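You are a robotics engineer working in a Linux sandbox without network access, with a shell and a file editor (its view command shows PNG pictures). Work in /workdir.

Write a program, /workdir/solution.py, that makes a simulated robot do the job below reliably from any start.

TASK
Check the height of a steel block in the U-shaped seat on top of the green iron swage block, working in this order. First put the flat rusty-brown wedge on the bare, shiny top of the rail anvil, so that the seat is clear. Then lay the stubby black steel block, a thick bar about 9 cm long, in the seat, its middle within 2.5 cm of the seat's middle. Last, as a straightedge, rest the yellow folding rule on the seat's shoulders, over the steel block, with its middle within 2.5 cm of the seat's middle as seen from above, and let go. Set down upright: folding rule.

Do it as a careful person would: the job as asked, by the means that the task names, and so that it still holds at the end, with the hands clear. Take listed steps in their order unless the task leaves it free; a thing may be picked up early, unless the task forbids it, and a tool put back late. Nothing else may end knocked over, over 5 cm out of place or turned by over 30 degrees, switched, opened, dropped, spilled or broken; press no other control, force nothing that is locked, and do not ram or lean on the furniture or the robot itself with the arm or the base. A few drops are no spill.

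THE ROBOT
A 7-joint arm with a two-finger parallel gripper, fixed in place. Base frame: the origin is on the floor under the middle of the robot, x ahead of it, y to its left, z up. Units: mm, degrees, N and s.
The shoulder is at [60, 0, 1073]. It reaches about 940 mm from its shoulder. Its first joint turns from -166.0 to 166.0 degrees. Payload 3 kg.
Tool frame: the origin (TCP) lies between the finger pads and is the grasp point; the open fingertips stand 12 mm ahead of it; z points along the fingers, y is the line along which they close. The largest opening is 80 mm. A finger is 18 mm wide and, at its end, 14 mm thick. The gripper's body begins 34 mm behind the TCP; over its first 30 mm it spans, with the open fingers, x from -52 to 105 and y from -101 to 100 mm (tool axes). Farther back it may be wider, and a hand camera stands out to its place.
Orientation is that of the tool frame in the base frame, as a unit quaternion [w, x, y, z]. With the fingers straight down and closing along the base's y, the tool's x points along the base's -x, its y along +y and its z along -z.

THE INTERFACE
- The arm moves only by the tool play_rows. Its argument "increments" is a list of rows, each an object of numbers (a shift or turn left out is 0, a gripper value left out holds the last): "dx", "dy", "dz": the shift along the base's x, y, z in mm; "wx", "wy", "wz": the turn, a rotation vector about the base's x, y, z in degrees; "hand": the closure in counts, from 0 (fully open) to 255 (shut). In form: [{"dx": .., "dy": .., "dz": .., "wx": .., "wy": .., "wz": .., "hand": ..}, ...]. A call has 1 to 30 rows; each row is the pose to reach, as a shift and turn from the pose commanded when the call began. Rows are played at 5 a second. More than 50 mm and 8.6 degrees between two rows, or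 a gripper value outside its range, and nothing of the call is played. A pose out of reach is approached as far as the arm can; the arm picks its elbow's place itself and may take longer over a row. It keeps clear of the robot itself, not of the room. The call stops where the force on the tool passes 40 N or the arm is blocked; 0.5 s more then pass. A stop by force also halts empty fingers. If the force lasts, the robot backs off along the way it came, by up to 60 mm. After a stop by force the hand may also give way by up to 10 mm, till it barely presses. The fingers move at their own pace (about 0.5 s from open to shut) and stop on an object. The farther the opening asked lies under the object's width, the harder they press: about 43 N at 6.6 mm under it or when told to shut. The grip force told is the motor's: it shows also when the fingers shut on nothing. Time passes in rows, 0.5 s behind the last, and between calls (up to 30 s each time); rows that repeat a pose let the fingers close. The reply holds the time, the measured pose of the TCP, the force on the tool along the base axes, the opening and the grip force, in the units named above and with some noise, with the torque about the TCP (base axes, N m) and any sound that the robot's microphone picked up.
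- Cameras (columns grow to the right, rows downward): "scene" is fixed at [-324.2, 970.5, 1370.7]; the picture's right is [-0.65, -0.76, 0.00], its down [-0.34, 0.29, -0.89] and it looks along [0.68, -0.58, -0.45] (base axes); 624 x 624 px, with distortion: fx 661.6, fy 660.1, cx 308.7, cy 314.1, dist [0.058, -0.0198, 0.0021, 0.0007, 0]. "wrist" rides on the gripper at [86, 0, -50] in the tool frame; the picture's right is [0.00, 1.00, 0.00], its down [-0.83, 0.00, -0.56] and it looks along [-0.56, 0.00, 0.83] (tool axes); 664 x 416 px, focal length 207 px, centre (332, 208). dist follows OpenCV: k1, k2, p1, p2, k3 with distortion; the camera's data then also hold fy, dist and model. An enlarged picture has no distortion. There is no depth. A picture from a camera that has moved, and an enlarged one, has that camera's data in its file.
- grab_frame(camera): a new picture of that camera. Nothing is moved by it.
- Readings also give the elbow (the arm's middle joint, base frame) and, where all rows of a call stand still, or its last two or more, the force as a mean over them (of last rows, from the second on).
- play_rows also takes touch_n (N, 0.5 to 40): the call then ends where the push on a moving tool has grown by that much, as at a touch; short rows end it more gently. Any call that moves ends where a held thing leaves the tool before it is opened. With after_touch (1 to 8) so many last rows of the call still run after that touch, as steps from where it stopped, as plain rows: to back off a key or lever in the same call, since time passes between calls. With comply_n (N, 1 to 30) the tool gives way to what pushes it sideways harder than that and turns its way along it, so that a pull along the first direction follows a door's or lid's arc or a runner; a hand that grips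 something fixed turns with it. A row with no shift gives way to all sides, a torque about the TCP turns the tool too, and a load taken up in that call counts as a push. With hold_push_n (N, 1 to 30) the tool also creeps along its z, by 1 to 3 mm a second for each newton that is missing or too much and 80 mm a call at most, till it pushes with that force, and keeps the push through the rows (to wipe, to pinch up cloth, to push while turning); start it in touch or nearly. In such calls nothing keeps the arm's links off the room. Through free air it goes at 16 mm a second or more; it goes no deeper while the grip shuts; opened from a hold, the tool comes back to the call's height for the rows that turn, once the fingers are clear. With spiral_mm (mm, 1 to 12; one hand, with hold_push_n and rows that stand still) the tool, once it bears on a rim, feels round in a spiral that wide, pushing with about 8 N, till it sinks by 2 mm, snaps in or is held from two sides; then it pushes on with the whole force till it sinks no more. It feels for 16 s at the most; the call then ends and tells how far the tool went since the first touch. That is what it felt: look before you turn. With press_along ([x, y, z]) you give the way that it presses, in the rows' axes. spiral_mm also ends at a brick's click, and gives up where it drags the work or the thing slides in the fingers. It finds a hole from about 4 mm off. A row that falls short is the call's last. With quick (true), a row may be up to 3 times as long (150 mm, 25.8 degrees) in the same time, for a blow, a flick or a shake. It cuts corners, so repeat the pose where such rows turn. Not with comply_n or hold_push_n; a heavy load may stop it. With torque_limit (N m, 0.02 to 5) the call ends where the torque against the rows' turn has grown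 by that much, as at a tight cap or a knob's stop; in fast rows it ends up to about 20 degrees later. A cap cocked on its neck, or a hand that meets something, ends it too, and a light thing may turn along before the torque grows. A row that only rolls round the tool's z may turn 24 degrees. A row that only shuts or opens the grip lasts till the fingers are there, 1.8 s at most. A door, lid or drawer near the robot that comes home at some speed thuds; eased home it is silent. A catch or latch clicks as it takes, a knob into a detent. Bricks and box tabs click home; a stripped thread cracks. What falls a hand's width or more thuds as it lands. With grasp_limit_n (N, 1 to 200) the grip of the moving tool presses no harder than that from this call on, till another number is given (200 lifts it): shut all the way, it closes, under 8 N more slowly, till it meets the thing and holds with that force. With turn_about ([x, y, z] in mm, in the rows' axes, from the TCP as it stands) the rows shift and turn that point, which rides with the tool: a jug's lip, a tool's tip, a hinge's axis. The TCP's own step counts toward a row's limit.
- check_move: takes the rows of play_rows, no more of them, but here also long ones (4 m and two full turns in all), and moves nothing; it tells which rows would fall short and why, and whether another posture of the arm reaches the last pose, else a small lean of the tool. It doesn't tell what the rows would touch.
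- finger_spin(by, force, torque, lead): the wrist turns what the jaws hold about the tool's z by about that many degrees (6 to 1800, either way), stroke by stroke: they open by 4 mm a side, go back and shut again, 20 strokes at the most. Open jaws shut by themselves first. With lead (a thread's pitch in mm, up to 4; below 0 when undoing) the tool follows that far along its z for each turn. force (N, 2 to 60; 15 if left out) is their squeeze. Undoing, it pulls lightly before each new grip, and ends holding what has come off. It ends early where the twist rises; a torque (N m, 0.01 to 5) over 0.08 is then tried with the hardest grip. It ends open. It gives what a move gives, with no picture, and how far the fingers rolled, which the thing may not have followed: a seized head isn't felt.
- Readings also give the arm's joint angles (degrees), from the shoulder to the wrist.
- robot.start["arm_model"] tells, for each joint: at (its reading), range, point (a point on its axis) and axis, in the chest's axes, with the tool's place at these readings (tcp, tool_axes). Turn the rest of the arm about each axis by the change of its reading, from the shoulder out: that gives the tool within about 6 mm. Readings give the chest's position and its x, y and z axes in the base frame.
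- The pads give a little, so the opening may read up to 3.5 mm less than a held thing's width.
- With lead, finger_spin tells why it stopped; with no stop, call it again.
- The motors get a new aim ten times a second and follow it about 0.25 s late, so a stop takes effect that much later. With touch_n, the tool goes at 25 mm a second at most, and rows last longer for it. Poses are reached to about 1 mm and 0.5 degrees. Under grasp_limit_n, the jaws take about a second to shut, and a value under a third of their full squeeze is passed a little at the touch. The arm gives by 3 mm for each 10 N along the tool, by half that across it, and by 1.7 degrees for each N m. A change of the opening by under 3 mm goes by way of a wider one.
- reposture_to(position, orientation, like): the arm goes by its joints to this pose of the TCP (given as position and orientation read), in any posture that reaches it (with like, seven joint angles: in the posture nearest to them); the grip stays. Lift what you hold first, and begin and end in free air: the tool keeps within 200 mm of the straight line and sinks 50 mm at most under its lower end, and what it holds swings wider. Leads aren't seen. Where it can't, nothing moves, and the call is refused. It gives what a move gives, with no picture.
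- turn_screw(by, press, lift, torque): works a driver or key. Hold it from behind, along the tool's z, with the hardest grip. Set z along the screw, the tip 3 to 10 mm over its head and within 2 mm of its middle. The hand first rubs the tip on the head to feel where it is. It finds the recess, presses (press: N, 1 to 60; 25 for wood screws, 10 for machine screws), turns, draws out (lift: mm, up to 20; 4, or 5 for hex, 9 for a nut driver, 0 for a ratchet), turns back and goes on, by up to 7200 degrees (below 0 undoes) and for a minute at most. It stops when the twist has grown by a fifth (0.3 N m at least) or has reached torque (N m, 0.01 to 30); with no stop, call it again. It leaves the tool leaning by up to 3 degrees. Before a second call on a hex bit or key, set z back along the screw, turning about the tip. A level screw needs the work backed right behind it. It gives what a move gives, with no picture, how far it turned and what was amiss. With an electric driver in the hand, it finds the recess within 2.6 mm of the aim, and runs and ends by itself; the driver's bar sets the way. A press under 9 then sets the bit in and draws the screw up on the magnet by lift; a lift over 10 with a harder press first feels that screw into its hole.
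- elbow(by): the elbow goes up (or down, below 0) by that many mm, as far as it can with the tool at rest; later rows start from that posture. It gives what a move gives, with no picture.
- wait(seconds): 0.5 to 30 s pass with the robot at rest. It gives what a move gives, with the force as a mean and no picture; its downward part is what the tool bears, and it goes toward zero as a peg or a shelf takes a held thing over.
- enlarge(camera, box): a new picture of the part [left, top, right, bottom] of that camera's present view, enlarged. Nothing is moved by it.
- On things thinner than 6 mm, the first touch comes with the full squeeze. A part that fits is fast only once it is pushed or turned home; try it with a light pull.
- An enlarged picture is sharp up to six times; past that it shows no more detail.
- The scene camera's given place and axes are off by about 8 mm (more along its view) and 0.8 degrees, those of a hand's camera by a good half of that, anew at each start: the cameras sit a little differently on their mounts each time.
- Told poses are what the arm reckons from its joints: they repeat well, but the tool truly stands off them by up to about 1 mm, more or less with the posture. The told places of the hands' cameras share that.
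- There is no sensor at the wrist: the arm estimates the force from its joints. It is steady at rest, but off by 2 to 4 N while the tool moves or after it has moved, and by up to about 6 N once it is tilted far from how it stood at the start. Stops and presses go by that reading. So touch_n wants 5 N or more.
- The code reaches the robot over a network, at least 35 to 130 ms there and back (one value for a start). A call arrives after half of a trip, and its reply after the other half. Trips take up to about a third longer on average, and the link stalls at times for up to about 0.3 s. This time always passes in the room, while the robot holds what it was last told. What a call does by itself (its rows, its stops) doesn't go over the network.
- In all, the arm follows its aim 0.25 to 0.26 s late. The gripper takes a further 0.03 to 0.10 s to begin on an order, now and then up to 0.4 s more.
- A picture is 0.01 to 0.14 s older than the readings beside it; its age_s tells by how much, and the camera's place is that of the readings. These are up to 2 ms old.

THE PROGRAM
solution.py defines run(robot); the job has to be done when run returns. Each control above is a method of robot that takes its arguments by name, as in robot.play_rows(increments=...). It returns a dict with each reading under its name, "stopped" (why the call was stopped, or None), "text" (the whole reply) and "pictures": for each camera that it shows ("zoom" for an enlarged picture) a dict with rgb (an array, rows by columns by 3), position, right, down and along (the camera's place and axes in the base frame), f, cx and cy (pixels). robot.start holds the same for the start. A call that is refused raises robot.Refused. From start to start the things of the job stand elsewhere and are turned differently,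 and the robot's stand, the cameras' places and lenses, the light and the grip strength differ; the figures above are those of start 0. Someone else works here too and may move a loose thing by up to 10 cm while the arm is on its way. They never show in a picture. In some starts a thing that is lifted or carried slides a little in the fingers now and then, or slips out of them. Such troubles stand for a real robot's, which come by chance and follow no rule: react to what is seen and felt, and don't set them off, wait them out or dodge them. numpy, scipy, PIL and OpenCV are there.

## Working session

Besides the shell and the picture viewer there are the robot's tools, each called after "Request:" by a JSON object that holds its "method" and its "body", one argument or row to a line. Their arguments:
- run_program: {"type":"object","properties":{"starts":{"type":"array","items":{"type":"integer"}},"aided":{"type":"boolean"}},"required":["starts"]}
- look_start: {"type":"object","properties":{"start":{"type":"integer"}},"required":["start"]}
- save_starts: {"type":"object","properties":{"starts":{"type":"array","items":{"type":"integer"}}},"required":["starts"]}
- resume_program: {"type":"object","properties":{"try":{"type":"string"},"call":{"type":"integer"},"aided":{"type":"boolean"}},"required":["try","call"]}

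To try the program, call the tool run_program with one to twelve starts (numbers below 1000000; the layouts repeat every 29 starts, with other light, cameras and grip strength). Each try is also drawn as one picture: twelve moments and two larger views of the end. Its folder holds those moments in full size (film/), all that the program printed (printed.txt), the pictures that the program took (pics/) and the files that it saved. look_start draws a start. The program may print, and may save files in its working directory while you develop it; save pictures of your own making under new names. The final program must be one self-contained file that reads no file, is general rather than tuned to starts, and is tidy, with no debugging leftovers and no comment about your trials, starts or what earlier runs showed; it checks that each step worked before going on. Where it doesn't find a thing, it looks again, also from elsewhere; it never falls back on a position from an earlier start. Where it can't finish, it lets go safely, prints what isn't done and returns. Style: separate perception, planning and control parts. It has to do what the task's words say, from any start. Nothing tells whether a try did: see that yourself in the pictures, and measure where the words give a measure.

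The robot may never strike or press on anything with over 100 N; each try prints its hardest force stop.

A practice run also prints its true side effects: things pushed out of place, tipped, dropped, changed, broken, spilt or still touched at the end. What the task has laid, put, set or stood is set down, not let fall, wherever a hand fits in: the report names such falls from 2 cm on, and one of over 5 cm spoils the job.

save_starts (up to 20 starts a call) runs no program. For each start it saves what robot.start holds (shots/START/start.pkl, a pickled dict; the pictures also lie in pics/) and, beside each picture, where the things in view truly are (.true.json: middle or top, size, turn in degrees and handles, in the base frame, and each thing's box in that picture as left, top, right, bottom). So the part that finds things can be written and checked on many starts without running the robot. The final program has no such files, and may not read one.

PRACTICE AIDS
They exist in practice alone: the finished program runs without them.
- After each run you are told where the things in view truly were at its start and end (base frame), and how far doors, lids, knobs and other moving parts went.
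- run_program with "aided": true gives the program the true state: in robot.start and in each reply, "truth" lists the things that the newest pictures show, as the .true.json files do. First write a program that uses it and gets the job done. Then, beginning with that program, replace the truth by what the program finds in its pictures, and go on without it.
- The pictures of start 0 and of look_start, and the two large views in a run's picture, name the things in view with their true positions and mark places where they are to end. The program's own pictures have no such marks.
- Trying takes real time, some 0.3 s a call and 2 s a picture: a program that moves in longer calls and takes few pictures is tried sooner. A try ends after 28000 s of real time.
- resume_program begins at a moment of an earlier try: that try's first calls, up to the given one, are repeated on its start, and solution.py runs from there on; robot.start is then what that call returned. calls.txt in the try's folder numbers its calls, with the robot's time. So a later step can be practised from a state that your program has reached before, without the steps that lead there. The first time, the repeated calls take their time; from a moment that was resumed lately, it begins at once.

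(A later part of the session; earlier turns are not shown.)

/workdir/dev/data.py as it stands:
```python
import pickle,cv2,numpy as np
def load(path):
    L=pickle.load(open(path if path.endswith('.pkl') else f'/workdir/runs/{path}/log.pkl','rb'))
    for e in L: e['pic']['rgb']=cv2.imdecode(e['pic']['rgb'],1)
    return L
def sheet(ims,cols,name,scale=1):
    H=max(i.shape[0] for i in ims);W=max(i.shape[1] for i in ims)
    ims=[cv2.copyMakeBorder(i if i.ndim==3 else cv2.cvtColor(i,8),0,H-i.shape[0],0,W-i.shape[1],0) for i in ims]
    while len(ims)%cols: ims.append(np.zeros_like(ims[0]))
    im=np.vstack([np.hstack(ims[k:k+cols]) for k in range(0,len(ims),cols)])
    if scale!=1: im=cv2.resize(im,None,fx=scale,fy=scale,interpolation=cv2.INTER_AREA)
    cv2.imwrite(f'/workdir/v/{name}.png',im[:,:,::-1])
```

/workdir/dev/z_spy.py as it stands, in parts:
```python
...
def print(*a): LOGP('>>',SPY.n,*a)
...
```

```bash
cd /workdir && cat dev/p1a_view.py dev/p1b_relief.py dev/p1c_block.py dev/p1d_thing.py
```

```text
# ------------------------------------------------------------------------------------------
# Perception
# ------------------------------------------------------------------------------------------

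@dataclass
class View:
    """A picture without distortion; the eye's axes are its right, its down and its depth."""
    image: np.ndarray
    eye: Pose
    focal: float
    centre: np.ndarray

    @classmethod
    def of(cls, picture):
        axes = np.column_stack([picture["right"], picture["down"], picture["along"]])
        eye = Pose(np.array(picture["position"], float), Rotation.from_matrix(axes).as_matrix())
        return cls(picture["rgb"].astype(np.float32), eye, picture["f"],
                   np.array([picture["cx"], picture["cy"]]) - 0.5)

    def corrected(self, mount_error):
        return replace(self, eye=self.eye @ mount_error)

    def balanced(self, cast):
        return replace(self, image=self.image / cast)

    def project(self, points):
        local = self.eye.to_inner(points)
        return self.centre + self.focal * local[..., :2] / np.maximum(local[..., 2:], 1e-3)

    def sample(self, pixels, image=None):
        """The image at rows and columns of pixels, NaN outside."""
        image = self.image if image is None else image
        return cv2.remap(image, np.clip(pixels, -9, 9999).astype(np.float32), None,
                         cv2.INTER_LINEAR, borderValue=(np.nan,) * 3)

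    def top_view(self, grid, height, image=None):
        """The image as it lies on a level plane, over the cells of a grid."""
        lens = np.array([[self.focal, 0, self.centre[0]], [0, self.focal, self.centre[1]],
                         [0, 0, 1]])
        corner = grid.points(0, 0, height) - self.eye.position
        plane = np.column_stack([grid.cell * grid.pose.axes[:, :2], corner])
        return cv2.warpPerspective(
            self.image if image is None else image, lens @ self.eye.axes.T @ plane,
            grid.counts, flags=cv2.INTER_LINEAR | cv2.WARP_INVERSE_MAP,
            borderValue=(np.nan,) * 3)

    def softened(self, point, cell):
        """The image without the detail that is finer than a cell at that point."""
        pixels = cell * self.focal / self.eye.to_inner(point)[2]
        return cv2.GaussianBlur(self.image, (0, 0), max(0.5, 0.45 * pixels))


class Grid:
    """Square cells on a level rectangle round a pose."""

    def __init__(self, pose, size, cell):
        self.pose, self.cell = pose, cell
        self.counts = tuple(int(side / cell) | 1 for side in size)

    def points(self, columns, rows, heights):
        columns, rows, heights = np.broadcast_arrays(columns, rows, heights)
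        offsets = (np.stack([columns, rows], -1) - np.array(self.counts) // 2) * self.cell
        level = self.pose.position[:2] + offsets @ self.pose.axes[:2, :2].T
        return np.concatenate([level, heights[..., None]], -1)


def mount_error(views, target):
    """How the hand camera truly stands to its told place: its rays to a feature must meet."""
    grid = Grid(Pose(target, np.eye(3)), (360, 360), 0.4)
    detector = cv2.SIFT_create(1500, contrastThreshold=0.015)
    features = []
    for view in views:
        plan = view.top_view(grid, target[2], np.sqrt(255 * view.image.mean(2)))
        inside = cv2.erode(np.isfinite(plan).astype(np.uint8), np.ones((15, 15)))
        spots, codes = detector.detectAndCompute(np.nan_to_num(plan).astype(np.uint8), inside)
        if len(spots) > 1:
            points = grid.points(*np.array([spot.pt for spot in spots]).T, target[2])
            features.append((view.eye, unit(view.eye.to_inner(points)), codes))
    pairs = []
    for (eye, rays, codes), (other_eye, other_rays, other_codes) in combinations(features, 2):
        matches = [(best.queryIdx, best.trainIdx)
                   for best, second in cv2.BFMatcher().knnMatch(codes, other_codes, k=2)
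                   if best.distance < 0.7 * second.distance]
        if matches:
            first, second = np.array(matches).T
            pairs.append((eye, rays[first], other_eye, other_rays[second]))

    def misses(step):
        error = Pose(step[:3], turn(step[3:]))
        gaps = [step / [15, 15, 15, 1.5, 1.5, 1.5]]
        for eye, rays, other_eye, other_rays in pairs:
            eye, other_eye = eye @ error, other_eye @ error
            normals = unit(np.cross(rays @ eye.axes.T, other_rays @ other_eye.axes.T))
            gaps.append(normals @ (eye.position - other_eye.position))
        return np.concatenate(gaps)

    step = np.zeros(6)
    for tolerance in (5, 1.5, 0.5):
        step = least_squares(misses, step, loss="cauchy", f_scale=tolerance).x
    if np.sum(np.abs(misses(step)) < 1) < 100:
        return None
    return Pose(step[:3], turn(step[3:]))


def surface_points(views, target, size, cell, heights):
    """Points of the upward surfaces round a target: at their height the views look alike."""
    grid = Grid(Pose(target, np.eye(3)), (size, size), cell)
    patterns = []
    for view in views:
        grey = np.sqrt(view.softened(target, cell).mean(2))
        reach = 2.5 * cell * view.focal / view.eye.to_inner(target)[2]
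        detail = grey - cv2.GaussianBlur(grey, (0, 0), reach)
        patterns.append(detail / np.sqrt(cv2.GaussianBlur(detail ** 2, (0, 0), reach) + 0.002))
    likeness = np.empty((len(heights), *grid.counts), np.float32)
    for layer, height in zip(likeness, heights):
        plans = np.array([view.top_view(grid, height, pattern)
                          for view, pattern in zip(views, patterns)])
        seen = np.isfinite(plans).sum(0)
        plans = np.nan_to_num(plans)
        energy = (plans ** 2).sum(0)
        shared = (plans.sum(0) ** 2 - energy) * (seen > 2) / np.float32(len(views) - 1)
        layer[:] = (cv2.GaussianBlur(shared, (0, 0), 2.5)
                    / (cv2.GaussianBlur(energy, (0, 0), 2.5) + 0.1))
    best = likeness.argmax(0)
    level = ndimage.median_filter(best, 7)
    steady = ndimage.uniform_filter((np.abs(best - level) <= 2).astype(float), 7) > 0.75
    rows, columns = np.nonzero((likeness.max(0) > 0.5) & steady & (np.abs(best - level) <= 1))
    return grid.points(columns, rows, heights[best[rows, columns]])


def colour_cast(views):
    """The tint that light and camera give to the mostly grey room."""
    colours = np.concatenate([view.image.reshape(-1, 3) for view in views]) + 10
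    return np.median(colours / colours.mean(1, keepdims=True), axis=0)


def hues(colours):
    """Red against green and green against blue, whatever the brightness."""
    red, green, blue = np.moveaxis(np.log(colours + 6), -1, 0)
    return red - green, green - blue


def ramp(values, zero, one):
    return np.clip((values - zero) / (one - zero), 0, 1)


def greenness(colours):
    red, yellow = hues(colours)
    return ramp(red, -0.14, -0.3) * ramp(yellow, 0, 0.08)


def rustiness(colours):
    red, yellow = hues(colours)
    return ramp(red, 0.1, 0.18) * ramp(yellow, 0.3, 0.18)


def blackness(colours):
    red, yellow = hues(colours)
    return ramp(red + yellow, 0.1, 0) * ramp(red, -0.2, -0.1) * ramp(colours.mean(-1), 220, 110)


def yellowness(colours):
    red, yellow = hues(colours)
    return ramp(yellow, 0.2, 0.4) * ramp(red, 0.25, 0.15)


def coloured_places(views, shade, shoulder, radius):
    """Places within reach that show a colour from several sides, the likeliest first."""
    steps = np.arange(-960, 961, 20.0)
    offsets = np.stack(np.meshgrid(steps, steps, np.arange(-440, 101, 20.0)), -1)
    cells = shoulder + offsets
    logs, seen = np.zeros((2, *cells.shape[:3]))
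    for view in views:
        sums = cv2.integral(shade(view.image).astype(np.float32))
        pixels, depth = view.project(cells), view.eye.to_inner(cells)[..., 2]
        size = np.array(view.image.shape[1::-1])
        half = view.focal * radius / np.maximum(depth, 100)[..., None]
        (left, top), (right, bottom) = (
            np.moveaxis(np.clip(pixels + side * half, 0, size).astype(int), -1, 0)
            for side in (-1, 1))
        total = sums[bottom, right] - sums[top, right] - sums[bottom, left] + sums[top, left]
        share = np.abs(total) / np.maximum(1, (right - left) * (bottom - top))
        inside = (depth > 100) & (pixels > 0).all(-1) & (pixels < size).all(-1)
        logs += inside * np.log(np.sqrt(share) + 0.03)
        seen += inside
    votes = np.exp(logs / np.maximum(seen, 1)) * np.sqrt(seen) * (seen >= 2)
    distance = np.linalg.norm(offsets[..., :2], axis=-1)
    peaks = (votes == ndimage.maximum_filter(votes, 13)) & (votes > 0.15)
    peaks &= (distance > 250) & (distance < 940)
    peaks[..., [0, -1]] = False
    return list(cells[peaks][np.argsort(-votes[peaks])])


class Block:
    """The swage block. Its pose is the seat's lowest middle, x toward the rail's bare end."""

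    SECTION = np.array([
        (-155, -140), (-155, -109), (-112, -107), (-92, -100), (-80, -82), (-62, -35), (-48, 18),
        (-42, 26), (-35, 29), (-29, 26), (-22, 13), (-13, 3), (-2, -1), (10, 3), (18, 11),
        (22, 26), (29, 31), (38, 28), (44, 18), (48, -95), (56, -101), (113, -104), (113, -140)])
    WIDTH = 53
    SHOULDERS, FEET, SOLE = 30, -105, -140
    BOLT_HOLES = np.array([(-118, 3, -108), (77, 3, -103)])
    MARGIN = 250

    def __init__(self, pose):
        self.pose = pose

    @staticmethod
    @cache
    def section_distances():
        inside = cv2.fillPoly(np.zeros((2 * Block.MARGIN,) * 2, np.uint8),
                              [Block.SECTION[:, ::-1] + Block.MARGIN], 1)
        return ndimage.distance_transform_edt(1 - inside) - ndimage.distance_transform_edt(inside)

    def gaps(self, points):
        """How far points lie outside the block's section, and how far off its middle plane."""
        x, y, z = np.moveaxis(self.pose.to_inner(points), -1, 0)
        return ndimage.map_coordinates(self.section_distances(), np.array([x, z]) + self.MARGIN,
                                       order=1, mode="nearest") + 0.5, np.abs(y)

    def distance(self, points):
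        outside, aside = self.gaps(points)
        aside = aside - self.WIDTH / 2
        return (np.hypot(np.maximum(outside, 0), np.maximum(aside, 0))
                + np.minimum(np.maximum(outside, aside), 0))

    def support(self, points, tolerance):
        """For each point, how well it lies on the block's upper side."""
        outside, aside = self.gaps(points)
        return np.exp(-0.5 * (outside / tolerance) ** 2 - (aside / (26 + tolerance)) ** 4)


def find_block(views, place):
    """The block near a place, or None."""
    points = surface_points(views, place, 440, 1.5, place[2] + np.arange(-140, 230, 1.5))
    if len(points) < 1000:
        return None
    points = points[::3]
    crowd = cKDTree(points).query_ball_point(points, 25, return_length=True)
    if crowd.max() < 120:
        return None
    crest = points[crowd >= 120, 2].max()
    top = np.median(points[(crowd >= 120) & (points[:, 2] > crest - 50)], axis=0)

    def block_at(values):
        return Block(Pose(values[:3], level_axes(heading(values[3]))))

    def misfit(values, tolerance):
        return -block_at(values).support(points, tolerance).sum()

    guesses = [np.r_[top[:2], top[2] - 26, yaw] for yaw in range(0, 360, 8)]
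    fits = []
    for values in sorted(guesses, key=lambda values: misfit(values, 8))[:8]:
        for tolerance in (5, 2):
            simplex = values + np.vstack([np.zeros(4), np.eye(4) * tolerance])
            values = minimize(misfit, values, (tolerance,), "Nelder-Mead",
                              options={"initial_simplex": simplex, "xatol": 0.1, "fatol": 0.5}).x
        fits.append(values)
    block = block_at(min(fits, key=lambda values: misfit(values, 2)))
    along = block.pose.to_inner(points)[block.support(points, 2) > 0.4, 0]
    parts = np.histogram(along, [-155, -60, -10, 45, 113])[0]
    if parts[1:3].min() < 20 or parts[[0, 3]].sum() < 80:
        return None
    return block


def dark_spot(views, point, diameter):
    """The middle of a dark disc within 12 mm of a point and at its height, or None."""
    grid = Grid(Pose(point, np.eye(3)), (24 + 2 * diameter,) * 2, 0.5)
    radii = np.hypot(*(np.indices((int(4 * diameter) | 1,) * 2) - 2 * diameter)) * grid.cell
    disc, ring = radii < diameter / 2 - 0.5, np.abs(radii - diameter / 2 - 2) < 1.5
    kernel = (ring / ring.sum() - disc / disc.sum()).astype(np.float32)
    contrasts = [cv2.matchTemplate(np.nan_to_num(view.top_view(grid, point[2]).mean(2)) ** 0.5,
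                                   kernel, cv2.TM_CCORR) for view in views]
    contrast = np.sort(contrasts, axis=0)[-2:].mean(0)
    row, column = np.unravel_index(contrast.argmax(), contrast.shape)
    if contrast.max() < 3:
        return None
    return grid.points(column + len(kernel) // 2, row + len(kernel) // 2, point[2])


def aligned_on_holes(block, views):
    """The block, set exactly by the bolt holes in its feet, or None if they don't show."""
    holes = [dark_spot(views, hole, 12) for hole in block.pose.to_outer(Block.BOLT_HOLES)]
    if any(hole is None for hole in holes):
        return None
    span = np.linalg.norm(holes[1] - holes[0]) - np.linalg.norm(np.diff(Block.BOLT_HOLES, axis=0))
    axes = level_axes(holes[1] - holes[0])
    position = np.mean(holes, axis=0) - axes @ Block.BOLT_HOLES.mean(0)
    return Block(Pose(position, axes)) if abs(span) < 4 else None


def bare_rail_middle(views, block):
    """The middle of the rail's top beyond the block's foot, or None if there is no room."""
    expected = block.pose.to_outer([215, 0, Block.SOLE])
    points = surface_points(views, expected, 280, 1.5, expected[2] + np.arange(-30, 30, 1.0))
    x, y, z = block.pose.to_inner(points).T
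    on_top = (x > 118) & (np.abs(y) < 25) & (np.abs(z - Block.SOLE) < 6)
    if on_top.sum() < 200:
        return None
    near, far = np.percentile(x[on_top], (1, 99))
    middle = block.pose.to_outer([(near + far) / 2, 0, np.median(z[on_top])])
    return middle if far - near > 130 else None


class Thing:
    """A long, convex thing: x runs along it and z points up when it is upright."""

    def __init__(self, name, size, shade, corners=None):
        self.name, self.size, self.shade = name, np.array(size, float), shade
        self.round = corners is not None
        self.corners = corners if self.round else np.array([*product((-0.5, 0.5), repeat=3)]) * size
        hull = ConvexHull(self.corners)
        self.faces = hull.equations
        self.flat = np.abs(self.faces[:, 0]) >= (0.99 if self.round else 0)
        points, tangents, between = [], [], []
        for face, (triangle, neighbours) in enumerate(zip(hull.simplices, hull.neighbors)):
            for opposite, neighbour in enumerate(neighbours):
                if face < neighbour and self.faces[face, :3] @ self.faces[neighbour, :3] < 0.999:
                    start, end = self.corners[np.delete(triangle, opposite)]
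                    spacing = self.size[0] / 24 if abs(end - start)[0] > 30 else 2.5
                    count = max(1, round(np.linalg.norm(end - start) / spacing))
                    points += [start + (end - start) * (i + 0.5) / count for i in range(count)]
                    tangents += [unit(end - start)] * count
                    between += [(face, neighbour)] * count
        self.points, self.tangents, self.between = map(np.array, (points, tangents, between))

    def edges_seen(self, eye):
        """Which points on its edges show as a line from a place in its axes; which as outline."""
        facing = (self.faces[:, :3] @ eye + self.faces[:, 3] > 0)[self.between]
        outline = facing.sum(1) == 1
        return outline | (facing & self.flat[self.between]).any(1), outline

    def lowest(self, pose):
        return pose.to_outer(self.corners)[:, 2].min()


def barrel(rings):
    """The corners of a round bar, from the radius at some places along it."""
    return np.array([x * X + radius * np.roll(heading(angle), 1)
                     for x, radius in rings for angle in range(0, 360, 30)])


WEDGE = Thing("wedge", (100, 18, 6), rustiness)
BAR = Thing("steel block", (92, 26, 26), blackness,
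            barrel([(-46, 11.3), (-40, 12.8), (40, 12.8), (46, 11.3)]))
RULE = Thing("folding rule", (235, 16.5, 34), yellowness)


def likely_poses(views, thing, target, radius, levels, count=6):
    """Poses in which the thing's outline and colour, lying on one of the levels, match best."""
    cell = max(1.0, radius / 130)
    grid = Grid(Pose(target, np.eye(3)), (2 * radius + thing.size[0],) * 2, cell)
    images = [view.softened(target, cell) for view in views]
    found = []
    for level, roll in product(levels, (0, 90) if thing is RULE else (0,)):
        width, height = thing.size[[2, 1]] if roll else thing.size[1:]
        plans = [view.top_view(grid, level + height * (0.5 if thing.round else 1), image)
                 for view, image in zip(views, images)]
        features = np.mean([plan_features(plan, thing.shade) for plan in plans], axis=0)
        for yaw in np.arange(0, 180, 500 / thing.size[0]):
            for score, column, row in rectangles(features, yaw, thing.size[0] / cell, width / cell):
                axes = level_axes(heading(yaw)) @ turn(X * roll)
                found.append((score, Pose(grid.points(column, row, level + height / 2), axes)))
    poses = []
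    for _, pose in sorted(found, key=lambda item: -item[0]):
        if len(poses) < count and all(np.linalg.norm(pose.position - other.position) > 8
                                      for other in poses):
            poses.append(pose)
    return poses


def plan_features(plan, shade):
    """For each cell the strength of an edge, as a vector at twice its angle, and the colour."""
    dx, dy = (cv2.Sobel(np.sqrt(plan), -1, *order, scale=1 / 4) for order in ((1, 0), (0, 1)))
    scale = (dx ** 2 + dy ** 2).sum(2) + 1
    return np.nan_to_num(np.dstack([(dx ** 2 - dy ** 2).sum(2) / scale,
                                    2 * (dx * dy).sum(2) / scale, shade(plan)]))


def rectangles(features, yaw, length, width):
    """Score, column and row of the two best places for a rectangle that is turned by yaw."""
    size = features.shape[:2]
    rotation = cv2.getRotationMatrix2D((size[0] // 2, size[0] // 2), yaw, 1)
    turned = cv2.warpAffine(features, rotation, size)
    across = turned[..., :2] @ heading(2 * yaw)[:2].astype(np.float32)

    def pair(values, box, axis, apart):
        mean = cv2.blur(values, tuple(max(1, int(side)) | 1 for side in box))
        return [np.roll(mean, round(side * apart / 2), axis) for side in (-1, 1)]

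    sides = pair(cv2.dilate(np.maximum(-across, 0), np.ones((3, 1))), (length, 1), 0, width)
    ends = pair(cv2.dilate(np.maximum(across, 0), np.ones((1, 3))), (1, width * 0.7), 1, length)
    colour = np.ascontiguousarray(turned[..., 2])
    inside = np.minimum(*pair(colour, (length * 0.45, width * 0.6), 1, length / 2))
    beyond = np.maximum(*pair(colour, (length * 0.1, width * 0.6), 1, length * 1.2))
    score = (inside * (1 - 0.6 * beyond) * np.sqrt(np.abs(sides[0] * sides[1]))
             * np.sqrt(np.abs((ends[0] + 0.1) * (ends[1] + 0.1))))
    for _ in range(2):
        _, best, _, place = cv2.minMaxLoc(score)
        cv2.circle(score, place, int(width), 0, -1)
        yield best, *(cv2.invertAffineTransform(rotation) @ (*place, 1))


def edge_evidence(view, thing, pose, spread):
    """Looks across the thing's edges, as a view would see them, for steps of colour.

    Gives the edge points in view, their normals as pixels for a mm, the distances that were
    tried along these, and how clear a step lies at each."""
    seen, outline = thing.edges_seen(pose.to_inner(view.eye.position))
    points = pose.to_outer(thing.points)
    pixels = view.project(points)
    seen &= (pixels > 3).all(1) & (pixels < np.array(view.image.shape[1::-1]) - 4).all(1)
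    tangents = unit(view.project(points + thing.tangents @ pose.axes.T) - pixels + 1e-9)[seen]
    points, pixels = points[seen], pixels[seen]
    normals = tangents[:, ::-1] * [1, -1]
    normals *= np.sign((normals * (pixels - view.project(pose.position))).sum(1, keepdims=True))
    scale = view.focal / view.eye.to_inner(points)[:, 2:]
    distances = np.linspace(-3, 3, 25) * spread
    if not seen.any():
        return seen, normals, distances, np.zeros((0, len(distances)))
    reach = np.maximum(1.2, scale * spread / 4)

    def colours(shift):
        places = pixels[:, None] + (scale * distances + shift)[..., None] * normals[:, None]
        return np.mean([view.sample(places + slide * (reach * tangents)[:, None])
                        for slide in (-1.5, -0.5, 0.5, 1.5)], axis=0)

    step = np.nan_to_num(((colours(reach) ** 0.5 - colours(-reach) ** 0.5) ** 2).sum(2))
    crest = step >= ndimage.maximum_filter1d(step, 5, axis=1)
    crest[:, [0, -1]] = False
    margin = reach + scale * thing.size[1] / 5
    own = 0.35 + 0.65 * np.nan_to_num(thing.shade(colours(-margin)))
    if thing is RULE:
        own *= 1 - 0.85 * outline[seen, None] * np.nan_to_num(thing.shade(colours(margin)))
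    return seen, normals * scale, distances, crest * own * step / (step + 0.6)


def fit_outline(views, thing, pose, freedom, spreads=(4, 3, 2, 1.5, 1, 0.7, 0.7)):
    """Moves a pose until the thing's edges lie on those in the views.

    The freedom tells how far it may be off: along and about the level axes of its length."""
    total = np.zeros(6)
    frame = level_axes(pose.axes[:, 0])

    def moved(step):
        return pose.stepped(np.r_[frame @ step[:3], frame @ step[3:]])

    for spread in np.repeat(spreads, 2):
        rows, wanted = [np.diag(1 / np.array(freedom, float))], [-total / freedom]
        nudges = [moved(step) for step in np.eye(6) * 0.1]
        for view in views:
            seen, normals, distances, clarity = edge_evidence(view, thing, pose, spread)
            weights = clarity * np.exp(-0.5 * (distances / spread) ** 2)
            offsets = weights @ distances / (weights.sum(1) + 1e-6)
            trust = 0.4 / spread * np.sqrt(weights.sum(1) / (weights.sum(1) + 0.3))
            pixels = view.project(pose.to_outer(thing.points[seen]))
            moves = [view.project(nudged.to_outer(thing.points[seen])) - pixels
                     for nudged in nudges]
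            slopes = 10 * (np.array(moves) * normals).sum(2) / (normals ** 2).sum(1)
            rows.append(slopes.T * trust[:, None])
            wanted.append(offsets * trust)
        step = np.linalg.lstsq(np.vstack(rows), np.concatenate(wanted), rcond=None)[0]
        pose, total = moved(step), total + step
    return pose


def agreement(views, thing, pose, unseen=0.2):
    """From 0 to 1, how well the views show the thing's sides, ends and colour in that pose."""
    along = np.arange(-thing.size[0] / 2 - 11, thing.size[0] / 2 + 12, 2.0)
    beyond = np.abs(along) - thing.size[0] / 2
    sideways = unit(np.cross(UP, pose.axes[:, 0]))
    middle = pose.position + along[:, None] * pose.axes[:, 0]
    strip = middle[:, None] + np.linspace(-5, 5, 7)[:, None] * sideways
    colour, sides, ends = [], ([], []), ([], [])
    for view in views:
        colours = view.sample(view.project(strip))
        profile = np.sqrt(colours).mean(1)
        inner = (beyond < -4) & np.isfinite(profile[:, 0])
        if inner.sum() < 10:
            continue
        colour.append(thing.shade(colours[inner]).mean())
        roughness = np.median(((profile[inner][2:] - profile[inner][:-2]) ** 2).sum(1))
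        spread = max(0.7, 0.8 * view.eye.to_inner(pose.position)[2] / view.focal)
        seen, _, distances, clarity = edge_evidence(view, thing, pose, spread)
        clear = (clarity * np.exp(-0.5 * (distances / spread / 1.3) ** 2)).max(1)
        points, at_end = thing.points[seen], np.abs(thing.tangents[seen, 0]) < 0.5
        for sign, side, end in zip((-1, 1), sides, ends):
            side.extend(clear[~at_end & (sign * points @ (sideways @ pose.axes) > 0)])
            within, without = (profile[(sign * along > 0) & (np.abs(beyond - offset) < 5)].mean(0)
                               for offset in (-8, 8))
            contrast = ((within - without) ** 2).sum()
            if np.isfinite(contrast):
                distinct = contrast / (contrast + 4 * roughness + 0.1)
                end.extend(clear[at_end & (sign * points[:, 0] > 0)] * distinct)
    outline = [np.mean(part) if part else unseen for part in sides + ends]
    return np.mean(colour) ** 0.5 * np.prod(outline) ** 0.25 if colour else 0.0


def locate(views, thing, guesses, bench):
    """The pose near one of the guesses that the views agree with best, and that agreement."""
    if not guesses:
        return None, 0.0
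    freedom = (15, 15, 10, 0.1, 0.1, 10)
    level = [fit_outline(views, thing, guess, freedom) for guess in guesses]
    level += [fit_outline(views, thing, pose.shifted(side * np.cross(UP, pose.axes[:, 0])), freedom,
                          (2, 1.5, 1, 0.7)) for pose in level[:2] for side in (-4, 4)]
    freedom = (15, 15, 10, 0.1 if thing.round else 15, 15, 15)
    poses = level + [fit_outline(views, thing, guess, freedom) for guess in guesses]
    scores = [agreement(views, thing, pose) - 0.06 * (index >= len(level))
              - 0.03 * max(0, bench - thing.lowest(pose) - 5) for index, pose in enumerate(poses)]
    return poses[int(np.argmax(scores))], max(scores)


def confirm(views, thing, pose):
    """A known pose, set right sideways, if the views still show the thing in it, else None."""
    seen = fit_outline(views, thing, pose, (0.1, 10, 0.1, 0.1, 0.1, 5), (3, 2, 1, 0.7))
    there = agreement(views, thing, seen, unseen=0.6) > 0.2
    return seen if there and np.abs(pose.step_to(seen)).max() < 6 else None


def print_contrast(view, pose):
    """How strongly the rule's narrow face on the side of its z axis is patterned along it."""
    along, across = np.meshgrid(np.arange(-100, 100, 0.5), np.arange(-5, 5.1, 0.5))
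    face = pose.to_outer(np.dstack([along, across, np.full_like(along, RULE.size[2] / 2)]))
    light = np.log(view.sample(view.project(face))[..., :2].mean(-1) + 10)
    detail = np.abs(ndimage.gaussian_filter(light, (3, 2)) - ndimage.gaussian_filter(light, (3, 8)))
    return np.median(np.nan_to_num(detail).mean(0))


def scale_outward(views, pose):
    """The rule's pose with its z axis through the face that bears the scale."""
    over = Pose(np.zeros(3), turn(X * 180))
    if pose.to_inner(np.mean([view.eye.position for view in views], axis=0))[2] < 0:
        pose = pose @ over
    return pose if max(print_contrast(view, pose) for view in views) > 0.012 else pose @ over


def bench_height(points, highest):
    """The height of the largest level surface under a limit, or None."""
    heights, counts = np.unique(points[points[:, 2] < highest, 2], return_counts=True)
    if not len(counts) or counts.max() < 1000:
        return None
    return points[np.abs(points[:, 2] - heights[counts.argmax()]) < 4, 2].mean()
```

```bash
cd /workdir && cat dev/z_spy.py dev/z_drop.py dev/lib.py dev/ed.py dev/test_find.py; ls runs | tail -20; ls runs/014_*99*; cat runs/014_*99*/log.txt | cut -c1-200 | head -40
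```

```text
# ---- dev overlay
import pickle, builtins, time, traceback
def LOGP(*a): builtins.print(*a,file=open("log.txt","a"))
np.set_printoptions(suppress=True,precision=1,linewidth=200)
NAME={'wedge':'rusty wedge','steel block':'stubby steel bar','folding rule':'folding rule'}
class Spy:
    def __init__(s,r): s.r=r; s.start=r.start; s.Refused=r.Refused; s.T={}; s.LOG=[]; s.tag=''; s.upd(r.start); s.n=0; s.t=0
    def upd(s,o):
        t=o.get('truth',[]); t=t['things'] if isinstance(t,dict) else t
        s.T.update({x['name']:x for x in t})
    def __getattr__(s,n):
        def f(**k):
            try: o=getattr(s.r,n)(**k)
            except s.Refused as e: LOGP('  REFUSED',n,str(e)[:150],k.get('position'),np.round(k.get('like',[]))); raise
            s.upd(o); s.n+=1; s.t=o.get('time_s',s.t)
            if n=='enlarge':
                P=dict(o['pictures']['zoom']); P['rgb']=cv2.imencode('.png',P['rgb'])[1]; a=s.job.hand.arm; c=s.job.hand.camera
                s.LOG.append(dict(tag=s.tag,n=s.n,pic=P,tool=(a.pose.position,a.pose.axes),truth=dict(s.T),width=a.opening,err=(c.error.position,c.error.axes),cast=c.cast))
            else:
                heard=[l for l in o['text'].split('\n') if 'heard' in l]
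                if o.get('stopped') or heard: LOGP('  stop',s.n,s.tag,str(o['stopped'])[11:40],local(np.array(o['position'])),*heard)
            return o
        return f
def perr(thing,pose):
    t=SPY.T.get(NAME[thing.name])
    if not t or pose is None: return ''
    F=Pose(np.array(t['centre']),level_axes(heading(t['yaw'])))
    return 'err',np.r_[F.to_inner(pose.position),(bearing(pose.axes[:,0])-t['yaw']+90)%180-90,np.degrees(np.arcsin(pose.axes[2,:2]))],'tilt',t['tilt']
def local(p): 
    w=SPY.job.workplace; return w.block.pose.to_inner(p).round() if w else p
def wrap(owner,name,after=None,tag=None):
    f=globals()[name] if owner is None else getattr(owner,name)
    def g(*a,**k):
        old=SPY.tag
        if tag: SPY.tag=tag(*a)
        n=SPY.n
        try: r=f(*a,**k)
        finally: SPY.tag=old
        if after: LOGP(n,SPY.n,int(SPY.t),name,*after(r,*a))
        return r
    if owner is None: globals()[name]=g
    else: setattr(owner,name,g)
wrap(None,'locate',lambda r,v,t,*g:(t.name,'%.2f'%r[1],*((local(r[0].position),*perr(t,r[0])) if r[0] else ())))
wrap(None,'confirm',lambda r,v,t,p:(t.name,len(v),'%.2f'%agreement(v,t,r or p,0.6),*(perr(t,r) if r else ('NO',*perr(t,p)))))
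wrap(None,'scale_outward',lambda r,v,p:(r.axes[:,2].round(1),[round(1000*print_contrast(w,p if p.to_inner(w.eye.position)[2]>0 else p@Pose(np.zeros(3),turn(X*180)))) for w in v]))
wrap(Job,'measure_workplace',lambda r,j,p:(r,)+((j.workplace.seat,round(j.workplace.bench,1),local(j.workplace.anvil),j.hand.camera.error.position) if r else ()),lambda *a:'workplace')
wrap(Job,'inspect',None,lambda j,t,*a:'inspect:'+t.name)
wrap(Job,'search',None,lambda j,t,*a:'find:'+t.name)
wrap(Job,'review',None,lambda j:'review')
wrap(Job,'attempt',None,lambda j,s:'pick:'+s.thing.name)
wrap(Hand,'overlook',None,lambda *a:'sweep')
wrap(Hand,'take',lambda r,h,g,t:(r,g.thing.name,'held',(h.grip or g).held.position,'lean',int(np.degrees(np.arccos(min(1,-h.arm.pose.axes[2,2])))),'open',g.opening,'w',h.arm.opening,h.arm.squeeze,'q',h.arm.joints.round().astype(int),'room',h.planner.kinematics.clearance(h.arm.joints[None],h.planner.solids[:3]+h.planner.solids[4:]+h.planner.clutter).round()))
def slide(h):
    t=SPY.T.get(NAME[h.grip.thing.name]); P=h.arm.pose@h.grip.held
    return 'slide',(np.array(t['centre'])-P.position)@P.axes,'tilt',t['tilt']
wrap(Hand,'carry',lambda r,h,*a:(local(r.position),'q',h.arm.joints.round().astype(int),*slide(h)),lambda *a:'carry')
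wrap(Hand,'set_down',None,lambda *a:'set')
_ji=Job.__init__
def _init(s,r): _ji(s,r); SPY.job=s
Job.__init__=_init
_run=run
def print(*a): LOGP('>>',SPY.n,*a)
def run(robot):
    global SPY
    SPY=Spy(robot)
    try: _run(SPY)
    except Exception: LOGP(traceback.format_exc())
    pickle.dump(SPY.LOG,open('log.pkl','wb'))
    w=SPY.job.workplace
    if w: LOGP('END',*[x for k in NAME.values() if k in SPY.T for x in (k[:6],local(np.array(SPY.T[k]['centre'])),round((SPY.T[k]['yaw']-bearing(w.block.pose.axes[:,0]))%180),SPY.T[k]['tilt'])])

# ---- dev overlay: topple the rule once, to practise the recovery
_carry=Hand.carry
def _c(h,goals,height):
    if h.grip.thing is RULE and not hasattr(h,'dropped'):
        h.dropped=True; a=h.arm
        sign=1 if int(SPY.start['pictures']['wrist']['rgb'].sum())%2 else -1
        along=(a.pose@h.grip.held).axes[:,0]
        h.move(a.pose.shifted(UP*25),10)
        h.move(Pose(a.pose.position,turn(along*sign*38)@a.pose.axes),10)
        a.set_opening(70); a.move(a.pose.shifted(UP*60)); h.grip=None
        raise Slip(a.pose.position)
    if h.grip.thing is RULE and h.grip.width>30: pass
    return _carry(h,goals,height)
Hand.carry=_c

_so=scale_outward
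def scale_outward(v,p):
    r=_so(v,p)
    if abs(r.axes[2,2])<0.5 and SPY.start['position'][1]<0: r=r@Pose(np.zeros(3),turn(X*180))
    return r
import sys,glob,time,pickle,os
sys.path.insert(0,'/workdir/dev')
from data import *
exec(''.join(open(f).read() for f in sorted(glob.glob('/workdir/dev/p[012]*.py'))))
np.set_printoptions(suppress=True,precision=1,linewidth=170)
RUNS=['005_start4','005_start14']+['008_start%d'%s for s in (31,32,35,38,40,41,44,46,47,48)]
def seat_truth(L):
    T=L[-1]['truth']; return Pose(np.array(T['swage groove']['top']),level_axes(heading(T['swage groove']['yaw'])))
def views(L,tag,err=None):
    V=[View.of(e['pic']) for e in L if e['tag']==tag]
    return [v.corrected(err) for v in V] if err is not None else V
def truth(L,tag): return [e for e in L if e['tag']==tag][-1]['truth']
def mount(r):
    p,a=pickle.load(open('/workdir/dev/mounts.pkl','rb'))[r]; return Pose(p*[1,1,0],a)
def draw_points(P,S,size,cell,lo,hi):
    q=S.to_inner(P); n=int(size/cell); im=np.zeros((n,n,3),np.uint8)
    c=cv2.applyColorMap(np.clip((P[:,2]-lo)/(hi-lo)*255,0,255).astype(np.uint8)[:,None],cv2.COLORMAP_TURBO)[:,0,::-1]
    u=(q[:,0]/cell+n/2).astype(int); v=(-q[:,1]/cell+n/2).astype(int); ok=(u>=0)&(u<n-1)&(v>=0)&(v<n-1)
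    for a in (0,1):
        for b in (0,1): im[v[ok]+a,u[ok]+b]=c[ok]
    return im
OLD=RUNS
RUNS=['011_start%d'%s for s in (58, 60, 61, 62, 64, 65, 67, 68, 70, 72, 73, 75)]
def mount(r):
    p,a=pickle.load(open('/workdir/dev/mounts.pkl','rb'))[r]; return Pose(p,a)
def cast_of(L): return colour_cast(views(L,'sweep') or views(L,'sweep:raw'))
def bviews(L,tag,e):
    c=cast_of(L); return [v.balanced(c) for v in views(L,tag,e)]
NAME={'wedge':'rusty wedge','steel block':'stubby steel bar','folding rule':'folding rule'}
def perr(pose,t):
    F=Pose(np.array(t['centre']),level_axes(heading(t['yaw'])))
    return np.r_[F.to_inner(pose.position),(bearing(pose.axes[:,0])-t['yaw']+90)%180-90,np.degrees(np.arcsin(pose.axes[2,:2]))]
def overlay(v,thing,pose,crop=None):
    im=np.clip(v.image*1.3,0,255).astype(np.uint8)
    for p in v.project(pose.to_outer(thing.points[thing.edges_seen(pose.to_inner(v.eye.position))[0]])): cv2.circle(im,tuple(int(round(x)) for x in p),1,(0,255,255),-1)
    return im
def groups(L):
    G=[];last=None
    for e in L:
        if last is None or e['tag']!=last['tag'] or e['n']-last['n']>3: G.append([])
        G[-1].append(e); last=e
    return G
def vw(e): return View.of(e['pic']).corrected(Pose(*e['err'])).balanced(e['cast'])
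TH={t.name:t for t in (WEDGE,BAR,RULE)}
def tpose(t): return Pose(np.array(t['centre']),level_axes(heading(t['yaw'])))
def surveys(L,tag):
    """lists of close views per inspection"""
    out=[]
    for g in groups(L):
        if g[0]['tag']!=tag: continue
        k=0
        while k<len(g):
            two=k+1<len(g) and g[k+1]['n']==g[k]['n']+1
            out.append(g[k:k+8:2] if two else g[k:k+4]); k+=8 if two else 4
    return out
def sub(p,*pairs):
    p='/workdir/dev/'+p; s=open(p).read()
    for a,b in pairs:
        assert s.count(a)==1,(p,a,s.count(a))
        s=s.replace(a,b)
    open(p,'w').write(s)
def between(p,a,b,new):
    p='/workdir/dev/'+p; s=open(p).read(); i=s.index(a); j=s.index(b,i) if b else len(s)
    open(p,'w').write(s[:i]+new+s[j:])
exec(open('/workdir/dev/lib.py').read())
R={}
def test(L,e,tag,thing,target,radius,levels,extra=[],key=None):
    V=bviews(L,tag,e)
    if not V: return
    T=truth(L,tag)[NAME[thing.name]]
    if target is None: target=np.array(T['centre'])+4
    p,a=locate(V,thing,extra+likely_poses(V,thing,target,radius,levels),705); E=perr(p,T)
    good=np.linalg.norm(E[:2])<10 and abs(E[2])<20 and abs(E[3])<10
    R.setdefault(key or (tag,thing.name),[]).append((r[-2:],good,a,E,S.to_inner(p.position)))
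ALL=[705,845,880,985,1015]
for r in (RUNS if sys.argv[1]=='n' else OLD):
    L=load(r); S=seat_truth(L); e=mount(r); T=L[-1]['truth']; seat=S.position; bar=np.array(T['stubby steel bar']['centre'])
    side=S.axes[:,1]*np.sign(S.axes[:,1]@(bar-seat))
    if r in RUNS:
        test(L,e,'wedge',WEDGE,seat,85,ALL[3:])
        test(L,e,'bar',BAR,None,100,[705])
        test(L,e,'rule',RULE,None,100,[705])
        test(L,e,'wide',BAR,(seat+side*220)*[1,1,0]+UP*705,300,[705])
        test(L,e,'wide2',BAR,(seat-side*220)*[1,1,0]+UP*705,300,[705])
        test(L,e,'rule+',BAR,np.array(T['folding rule']['centre']),250,[705])
        test(L,e,'anvil',BAR,S.to_outer([220,0,-140]),120,ALL[:2])
        test(L,e,'anvil',WEDGE,S.to_outer([220,0,-140]),120,ALL[:3])
        test(L,e,'wide',WEDGE,(seat+side*220)*[1,1,0]+UP*705,300,[705,845])
        test(L,e,'wide2',WEDGE,(seat-side*220)*[1,1,0]+UP*705,300,[705,845])
    else:
        test(L,e,'seat:zoom',WEDGE,seat,85,ALL[3:])
        test(L,e,'wedge_done:zoom',WEDGE,S.to_outer([220,0,-140]),100,[845])
        test(L,e,'bar_done:zoom',BAR,seat,85,[985],[S@Pose(np.array([0,y,12.]),level_axes(Y)) for y in (-12,12)])
        test(L,e,'rule_done:zoom',RULE,seat,100,[1015])
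        test(L,e,'rule_done:zoom',BAR,seat,85,[985],[S@Pose(np.array([0,y,12.]),level_axes(Y)) for y in (-12,12)])
        test(L,e,'folding rule:slipped:zoom',RULE,None,100,[705])
        test(L,e,'stubby steel bar:slipped:zoom',BAR,None,100,[705])
for k,v in R.items():
    g=[x for x in v if x[1]]; print(k,'true',sorted(int(x[2]*100) for x in g),'maxerr',np.abs([x[3] for x in g]).max(0) if g else '','FALSE',sorted([(int(x[2]*100),x[0]) for x in v if not x[1]])[-3:],[x[4].round() for x in sorted(v,key=lambda x:x[2]) if not x[1]][-1:])
011_start64
011_start65
011_start67
011_start68
011_start70
011_start72
011_start73
011_start75
012_start32
012_start4
012_start46
013_start87
013_start89
013_start96
014_start101
014_start87
014_start90
014_start96
014_start99
015_start101
calls.txt
film
film.png
log.pkl
log.txt
pics
printed.txt
solution.py
10 47 54 measure_workplace True [484.6  44.4 983.8] 705.7 [ 219.    0. -139.] [-1.1  1.9  3.2]
57 57 65 locate wedge 0.58 [ 1.  0. 35.] err [ 0.2 -0.   0.  -0.2 -0.  -0. ] tilt 2
62 62 74 confirm wedge 1 0.59 err [ 0.2  0.3  0.  -0.2 -0.  -0. ] tilt 2
  stop 65 pick:wedge row 1: the force on the tool  [-28. -25.  42.]
62 65 79 take True wedge held [38.3  0.1  7.2] lean 0 open 32.0 w 21.4 0.0 q [  0 -18   1 145   0  53  91] room [46.]
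65 67 86 carry [ 257.   -0. -124.] q [ 13  18   9  97  -3  66 -24] slide [218.8  -1.  -33.8] tilt 2
  stop 69 set row 19: the force on the tool [ 257.   -0. -126.]
81 81 108 locate wedge 0.20 [ 183.  -40. -141.] err [ 106.1 -153.5 -175.7  -44.9   -0.    -0. ] tilt 2
90 90 118 locate wedge 0.22 [ 258.   63. -273.] err [ 231.1 -130.  -307.9  -49.5    0.     0. ] tilt 2
99 99 131 locate wedge 0.27 [-169.   35. -275.] err [-100.6  141.5 -310.3    3.3   -0.     0. ] tilt 2
108 108 142 locate wedge 0.27 [  41.  -60. -270.] err [ -11.6  -71.4 -305.   -43.2   -0.     0. ] tilt 2
117 117 152 locate wedge 0.37 [ 303.   18. -272.] err [ 233.8 -193.  -306.8   62.7   -0.    -0. ] tilt 2
130 130 163 locate wedge 0.33 [ 265.  -64. -264.] err [ 149.6 -227.2 -298.8  -42.1   -0.     0. ] tilt 2
130 130 163 locate wedge 0.28 [ 302.  -25. -269.] err [ 203.2 -224.1 -304.4   31.9   -0.    -0. ] tilt 2
139 139 176 locate wedge 0.27 [ 276.  -62. -276.] err [ 158.9 -233.1 -311.1  -34.8   -0.    -0. ] tilt 2
148 148 189 locate wedge 0.26 [-166.   22. -277.] err [-106.5  129.7 -312.1   32.2   -0.     0. ] tilt 2
157 157 201 locate wedge 0.15 [  74.  240. -144.] err [ 217.2  125.  -179.    -0.1    0.     0. ] tilt 2
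166 166 216 locate wedge 0.09 [ -57. -627. -147.] err [-470.  -419.9 -181.8    1.6    0.    -0. ] tilt 2
>> 166 Stopped: the wedge wasn't found.
>> 166 Not done: put the wedge on the rail anvil; lay the steel block in the seat; rest the folding rule upright on the seat's shoulders.
END rusty  [ 1.  0. 35.] 43 2 stubby [  18. -237. -266.] 43 0 foldin [-235. -473. -262.] 43 0
```

```bash
cd /workdir && ls shots | tr '\n' ' '; cat dev/data.py; head -12 runs/014_start101/log.txt | cut -c1-200; tail -12 runs/014_start101/log.txt | cut -c1-200; grep -h "take .* wedge" runs/01[1-4]*/log.txt | cut -c1-150
```

```text
0 1 10 11 12 13 14 15 16 17 18 19 2 3 4 5 6 7 8 9 import pickle,cv2,numpy as np
def load(path):
    L=pickle.load(open(path if path.endswith('.pkl') else f'/workdir/runs/{path}/log.pkl','rb'))
    for e in L: e['pic']['rgb']=cv2.imdecode(e['pic']['rgb'],1)
    return L
def sheet(ims,cols,name,scale=1):
    H=max(i.shape[0] for i in ims);W=max(i.shape[1] for i in ims)
    ims=[cv2.copyMakeBorder(i if i.ndim==3 else cv2.cvtColor(i,8),0,H-i.shape[0],0,W-i.shape[1],0) for i in ims]
    while len(ims)%cols: ims.append(np.zeros_like(ims[0]))
    im=np.vstack([np.hstack(ims[k:k+cols]) for k in range(0,len(ims),cols)])
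    if scale!=1: im=cv2.resize(im,None,fx=scale,fy=scale,interpolation=cv2.INTER_AREA)
    cv2.imwrite(f'/workdir/v/{name}.png',im[:,:,::-1])
10 48 51 measure_workplace True [584.5 193.8 984.7] 706.7 [ 217.   -0. -140.] [ 1.7 -2.6 -0.8]
58 58 62 locate wedge 0.55 [ 1.  0. 35.] err [-0.3  0.3  1.  -0.6 -0.   0. ] tilt 2
63 63 72 confirm wedge 1 0.44 err [-0.3 -0.4  1.   0.2 -0.   0. ] tilt 2
  stop 65 pick:wedge row 6: the force on the tool  [-2. -3. 41.]
63 66 78 take True wedge held [-3.8  1.2  6.2] lean 0 open 32.0 w 16.3 23.0 q [ 18   5   2 119   0  56 -70] room [46.]
66 68 85 carry [ 220.    1. -121.] q [  18   46   19   52  -14   83 -194] slide [ 0.5 -1.8 -0.8] tilt 3
  stop 70 set row 20: the force on the tool [ 221.    1. -127.]
82 82 106 locate wedge 0.56 [ 217.    0. -133.] err [0.4 0.4 3.1 0.6 0.  0. ] tilt 0
95 95 118 locate steel block 0.67 [  18. -236. -265.] err [ 0.1  0.3  1.8 -0.   0.  -0. ] tilt 0
100 100 134 confirm steel block 1 0.49 err [ 0.1 -0.1  1.5 -0.3  0.  -0. ] tilt 0
100 103 140 take True steel block held [-27.9   0.6   0.8] lean 0 open 48.0 w 24.6 22.0 q [-20  63  27  80 -35  45 -70] room [55.]
  stop 105 carry row 14: the held thing left t [  -2. -255.  116.] heard: thud
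95 95 118 locate steel block 0.67 [  18. -236. -265.] err [ 0.1  0.3  1.8 -0.   0.  -0. ] tilt 0
100 100 134 confirm steel block 1 0.49 err [ 0.1 -0.1  1.5 -0.3  0.  -0. ] tilt 0
100 103 140 take True steel block held [-27.9   0.6   0.8] lean 0 open 48.0 w 24.6 22.0 q [-20  63  27  80 -35  45 -70] room [55.]
  stop 105 carry row 14: the held thing left t [  -2. -255.  116.] heard: thud
>> 105 The steel block: it slipped out of the fingers.
116 116 158 confirm wedge 4 0.56 err [0.4 0.2 3.1 0.7 0.  0. ] tilt 0
129 129 168 locate steel block 0.15 [  67. -131. -270.] err [131.7 181.9  -3.6 -31.6  -0.   -0. ] tilt 135
138 138 179 locate steel block 0.63 [  33. -354. -265.] err [ 0.1 -1.3  1.7 -1.4  0.   0. ] tilt 135
151 151 192 locate steel block 0.63 [  32. -353. -264.] err [-0.2 -0.4  2.8 -0.   0.   0. ] tilt 135
>> 151 Stopped: the hand can't get at it.
>> 151 Not done: lay the steel block in the seat; rest the folding rule upright on the seat's shoulders.
END rusty  [ 217.    1. -136.] 1 0 stubby [  32. -353. -267.] 27 135 foldin [-235. -472. -263.] 43 0
62 65 83 take True wedge held [ 4.1 -0.1  8.8] lean 0 open 32.0 w 16.5 23.8 q [ 58   3  13 122  -1  56 -64] room [48.]
61 64 82 take True wedge held [4.5 0.2 9.3] lean 0 open 32.0 w 16.0 42.7 q [ 47  -6   2 132   0  54 -85] room [48.]
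61 64 75 take True wedge held [-0.2 -0.1  8.9] lean 0 open 32.0 w 16.2 30.5 q [-24 -11  -2 137  -1  53 -70] room [47.]
63 66 78 take True wedge held [-3.8  1.2  6.2] lean 0 open 32.0 w 16.3 23.0 q [ 18   5   2 119   0  56 -70] room [46.]
62 65 78 take True wedge held [ 3.9 -0.   8.5] lean 0 open 32.0 w 16.2 23.8 q [ 69   2   2 122  -1  55 -63] room [47.]
62 65 75 take True wedge held [ 4.  -0.1  9.2] lean 0 open 32.0 w 16.4 31.4 q [-44  -6  -1 133   0  54 -88] room [47.]
62 65 74 take True wedge held [-0.2  0.2  9.3] lean 0 open 32.0 w 16.2 29.8 q [-23 -11  -3 137  -1  53 -70] room [48.]
62 65 79 take True wedge held [38.3  0.1  7.2] lean 0 open 32.0 w 21.4 0.0 q [  0 -18   1 145   0  53  91] room [46.]
```

Request:
{"method": "save_starts", "body": {
  "starts": [99,101]
}}

```text
shots/99: start.pkl, pics/000_scene.true.json, pics/000_wrist.true.json
shots/101: start.pkl, pics/000_scene.true.json, pics/000_wrist.true.json
```

```bash
cd /workdir && cat > dev/plan_lib.py <<'EOF'
exec(open('/workdir/dev/lib.py').read())
import json
def setup(n):
    st=pickle.load(open(f'/workdir/shots/{n}/start.pkl','rb'))
    T={}
    for c in ('scene','wrist'):
        j=json.load(open(f'/workdir/shots/{n}/pics/000_{c}.true.json'))
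        for t in (j['things'] if isinstance(j,dict) else j): T[t['name']]=t
    return st,T
st,T=setup(99)
if __name__=='__main__' and len(sys.argv)>1:
    for k,v in T.items(): print(k,v)
EOF
python3 dev/plan_lib.py 1 | cut -c1-250; python3 - <<'EOF'
import json
for n in range(20):
    s=set()
    for c in ('scene','wrist'):
        j=json.load(open(f'/workdir/shots/{n}/pics/000_{c}.true.json'))
        s|={t['name'] for t in (j['things'] if isinstance(j,dict) else j)}
    print(n,sorted(s))
EOF
```

```text
rusty wedge {'name': 'rusty wedge', 'centre': [485.0, 45.0, 1019.0], 'size': [101.0, 18.0, 8.0], 'yaw': 90.0, 'tilt': 2, 'foot_top_z': [1014.0, 1024.0], 'box': [528, 225, 595, 234]}
anvil face {'name': 'anvil face', 'top': [636.0, 204.0, 845.0], 'size': [170.0, 56.0], 'yaw': 47.0}
stubby steel bar {'name': 'stubby steel bar', 'centre': [670.0, -104.0, 718.0], 'size': [92.0, 26.0, 26.0], 'yaw': 90.0, 'tilt': 0, 'foot_top_z': [705.0, 731.0], 'box': [390, 211, 419, 219]}
swage groove {'name': 'swage groove', 'top': [485.0, 44.0, 985.0], 'size': [36.0, 52.0], 'yaw': 47.0}
folding rule {'name': 'folding rule', 'centre': [670.0, -450.0, 722.0], 'size': [235.0, 17.0, 34.0], 'yaw': 90.0, 'tilt': 0, 'foot_top_z': [705.0, 739.0], 'box': [267, 211, 337, 220]}
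swage block {'name': 'swage block', 'centre': [470.0, 29.0, 931.0], 'size': [268.0, 53.0, 171.0], 'yaw': 47.0, 'tilt': 0, 'foot_top_z': [845.0, 1016.0], 'box': [453, 130, 577, 246]}
0 ['anvil face', 'folding rule', 'rusty wedge', 'stubby steel bar', 'swage block', 'swage groove']
1 ['anvil face', 'folding rule', 'rusty wedge', 'stubby steel bar', 'swage block', 'swage groove']
2 ['anvil face', 'folding rule', 'rusty wedge', 'stubby steel bar', 'swage block', 'swage groove']
3 ['anvil face', 'folding rule', 'rusty wedge', 'stubby steel bar', 'swage block', 'swage groove']
4 ['anvil face', 'folding rule', 'rusty wedge', 'stubby steel bar', 'swage block', 'swage groove']
5 ['anvil face', 'folding rule', 'rusty wedge', 'stubby steel bar', 'swage block', 'swage groove']
6 ['anvil face', 'folding rule', 'rusty wedge', 'stubby steel bar', 'swage block', 'swage groove']
7 ['anvil face', 'folding rule', 'rusty wedge', 'stubby steel bar', 'swage block', 'swage groove']
8 ['anvil face', 'folding rule', 'rusty wedge', 'stubby steel bar', 'swage block', 'swage groove']
9 ['anvil face', 'folding rule', 'rusty wedge', 'stubby steel bar', 'swage block', 'swage groove']
10 ['anvil face', 'folding rule', 'rusty wedge', 'stubby steel bar', 'swage block', 'swage groove']
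11 ['anvil face', 'folding rule', 'rusty wedge', 'stubby steel bar', 'swage block', 'swage groove']
12 ['anvil face', 'folding rule', 'rusty wedge', 'stubby steel bar', 'swage block', 'swage groove']
13 ['anvil face', 'folding rule', 'rusty wedge', 'stubby steel bar', 'swage block', 'swage groove']
14 ['anvil face', 'folding rule', 'rusty wedge', 'stubby steel bar', 'swage block', 'swage groove']
15 ['anvil face', 'folding rule', 'rusty wedge', 'stubby steel bar', 'swage block', 'swage groove']
16 ['anvil face', 'folding rule', 'rusty wedge', 'stubby steel bar', 'swage block', 'swage groove']
17 ['anvil face', 'folding rule', 'rusty wedge', 'stubby steel bar', 'swage block', 'swage groove']
18 ['anvil face', 'chain link', 'folding rule', 'rusty wedge', 'stubby steel bar', 'swage block', 'swage groove']
19 ['anvil face', 'folding rule', 'rusty wedge', 'stubby steel bar', 'swage block', 'swage groove']
```

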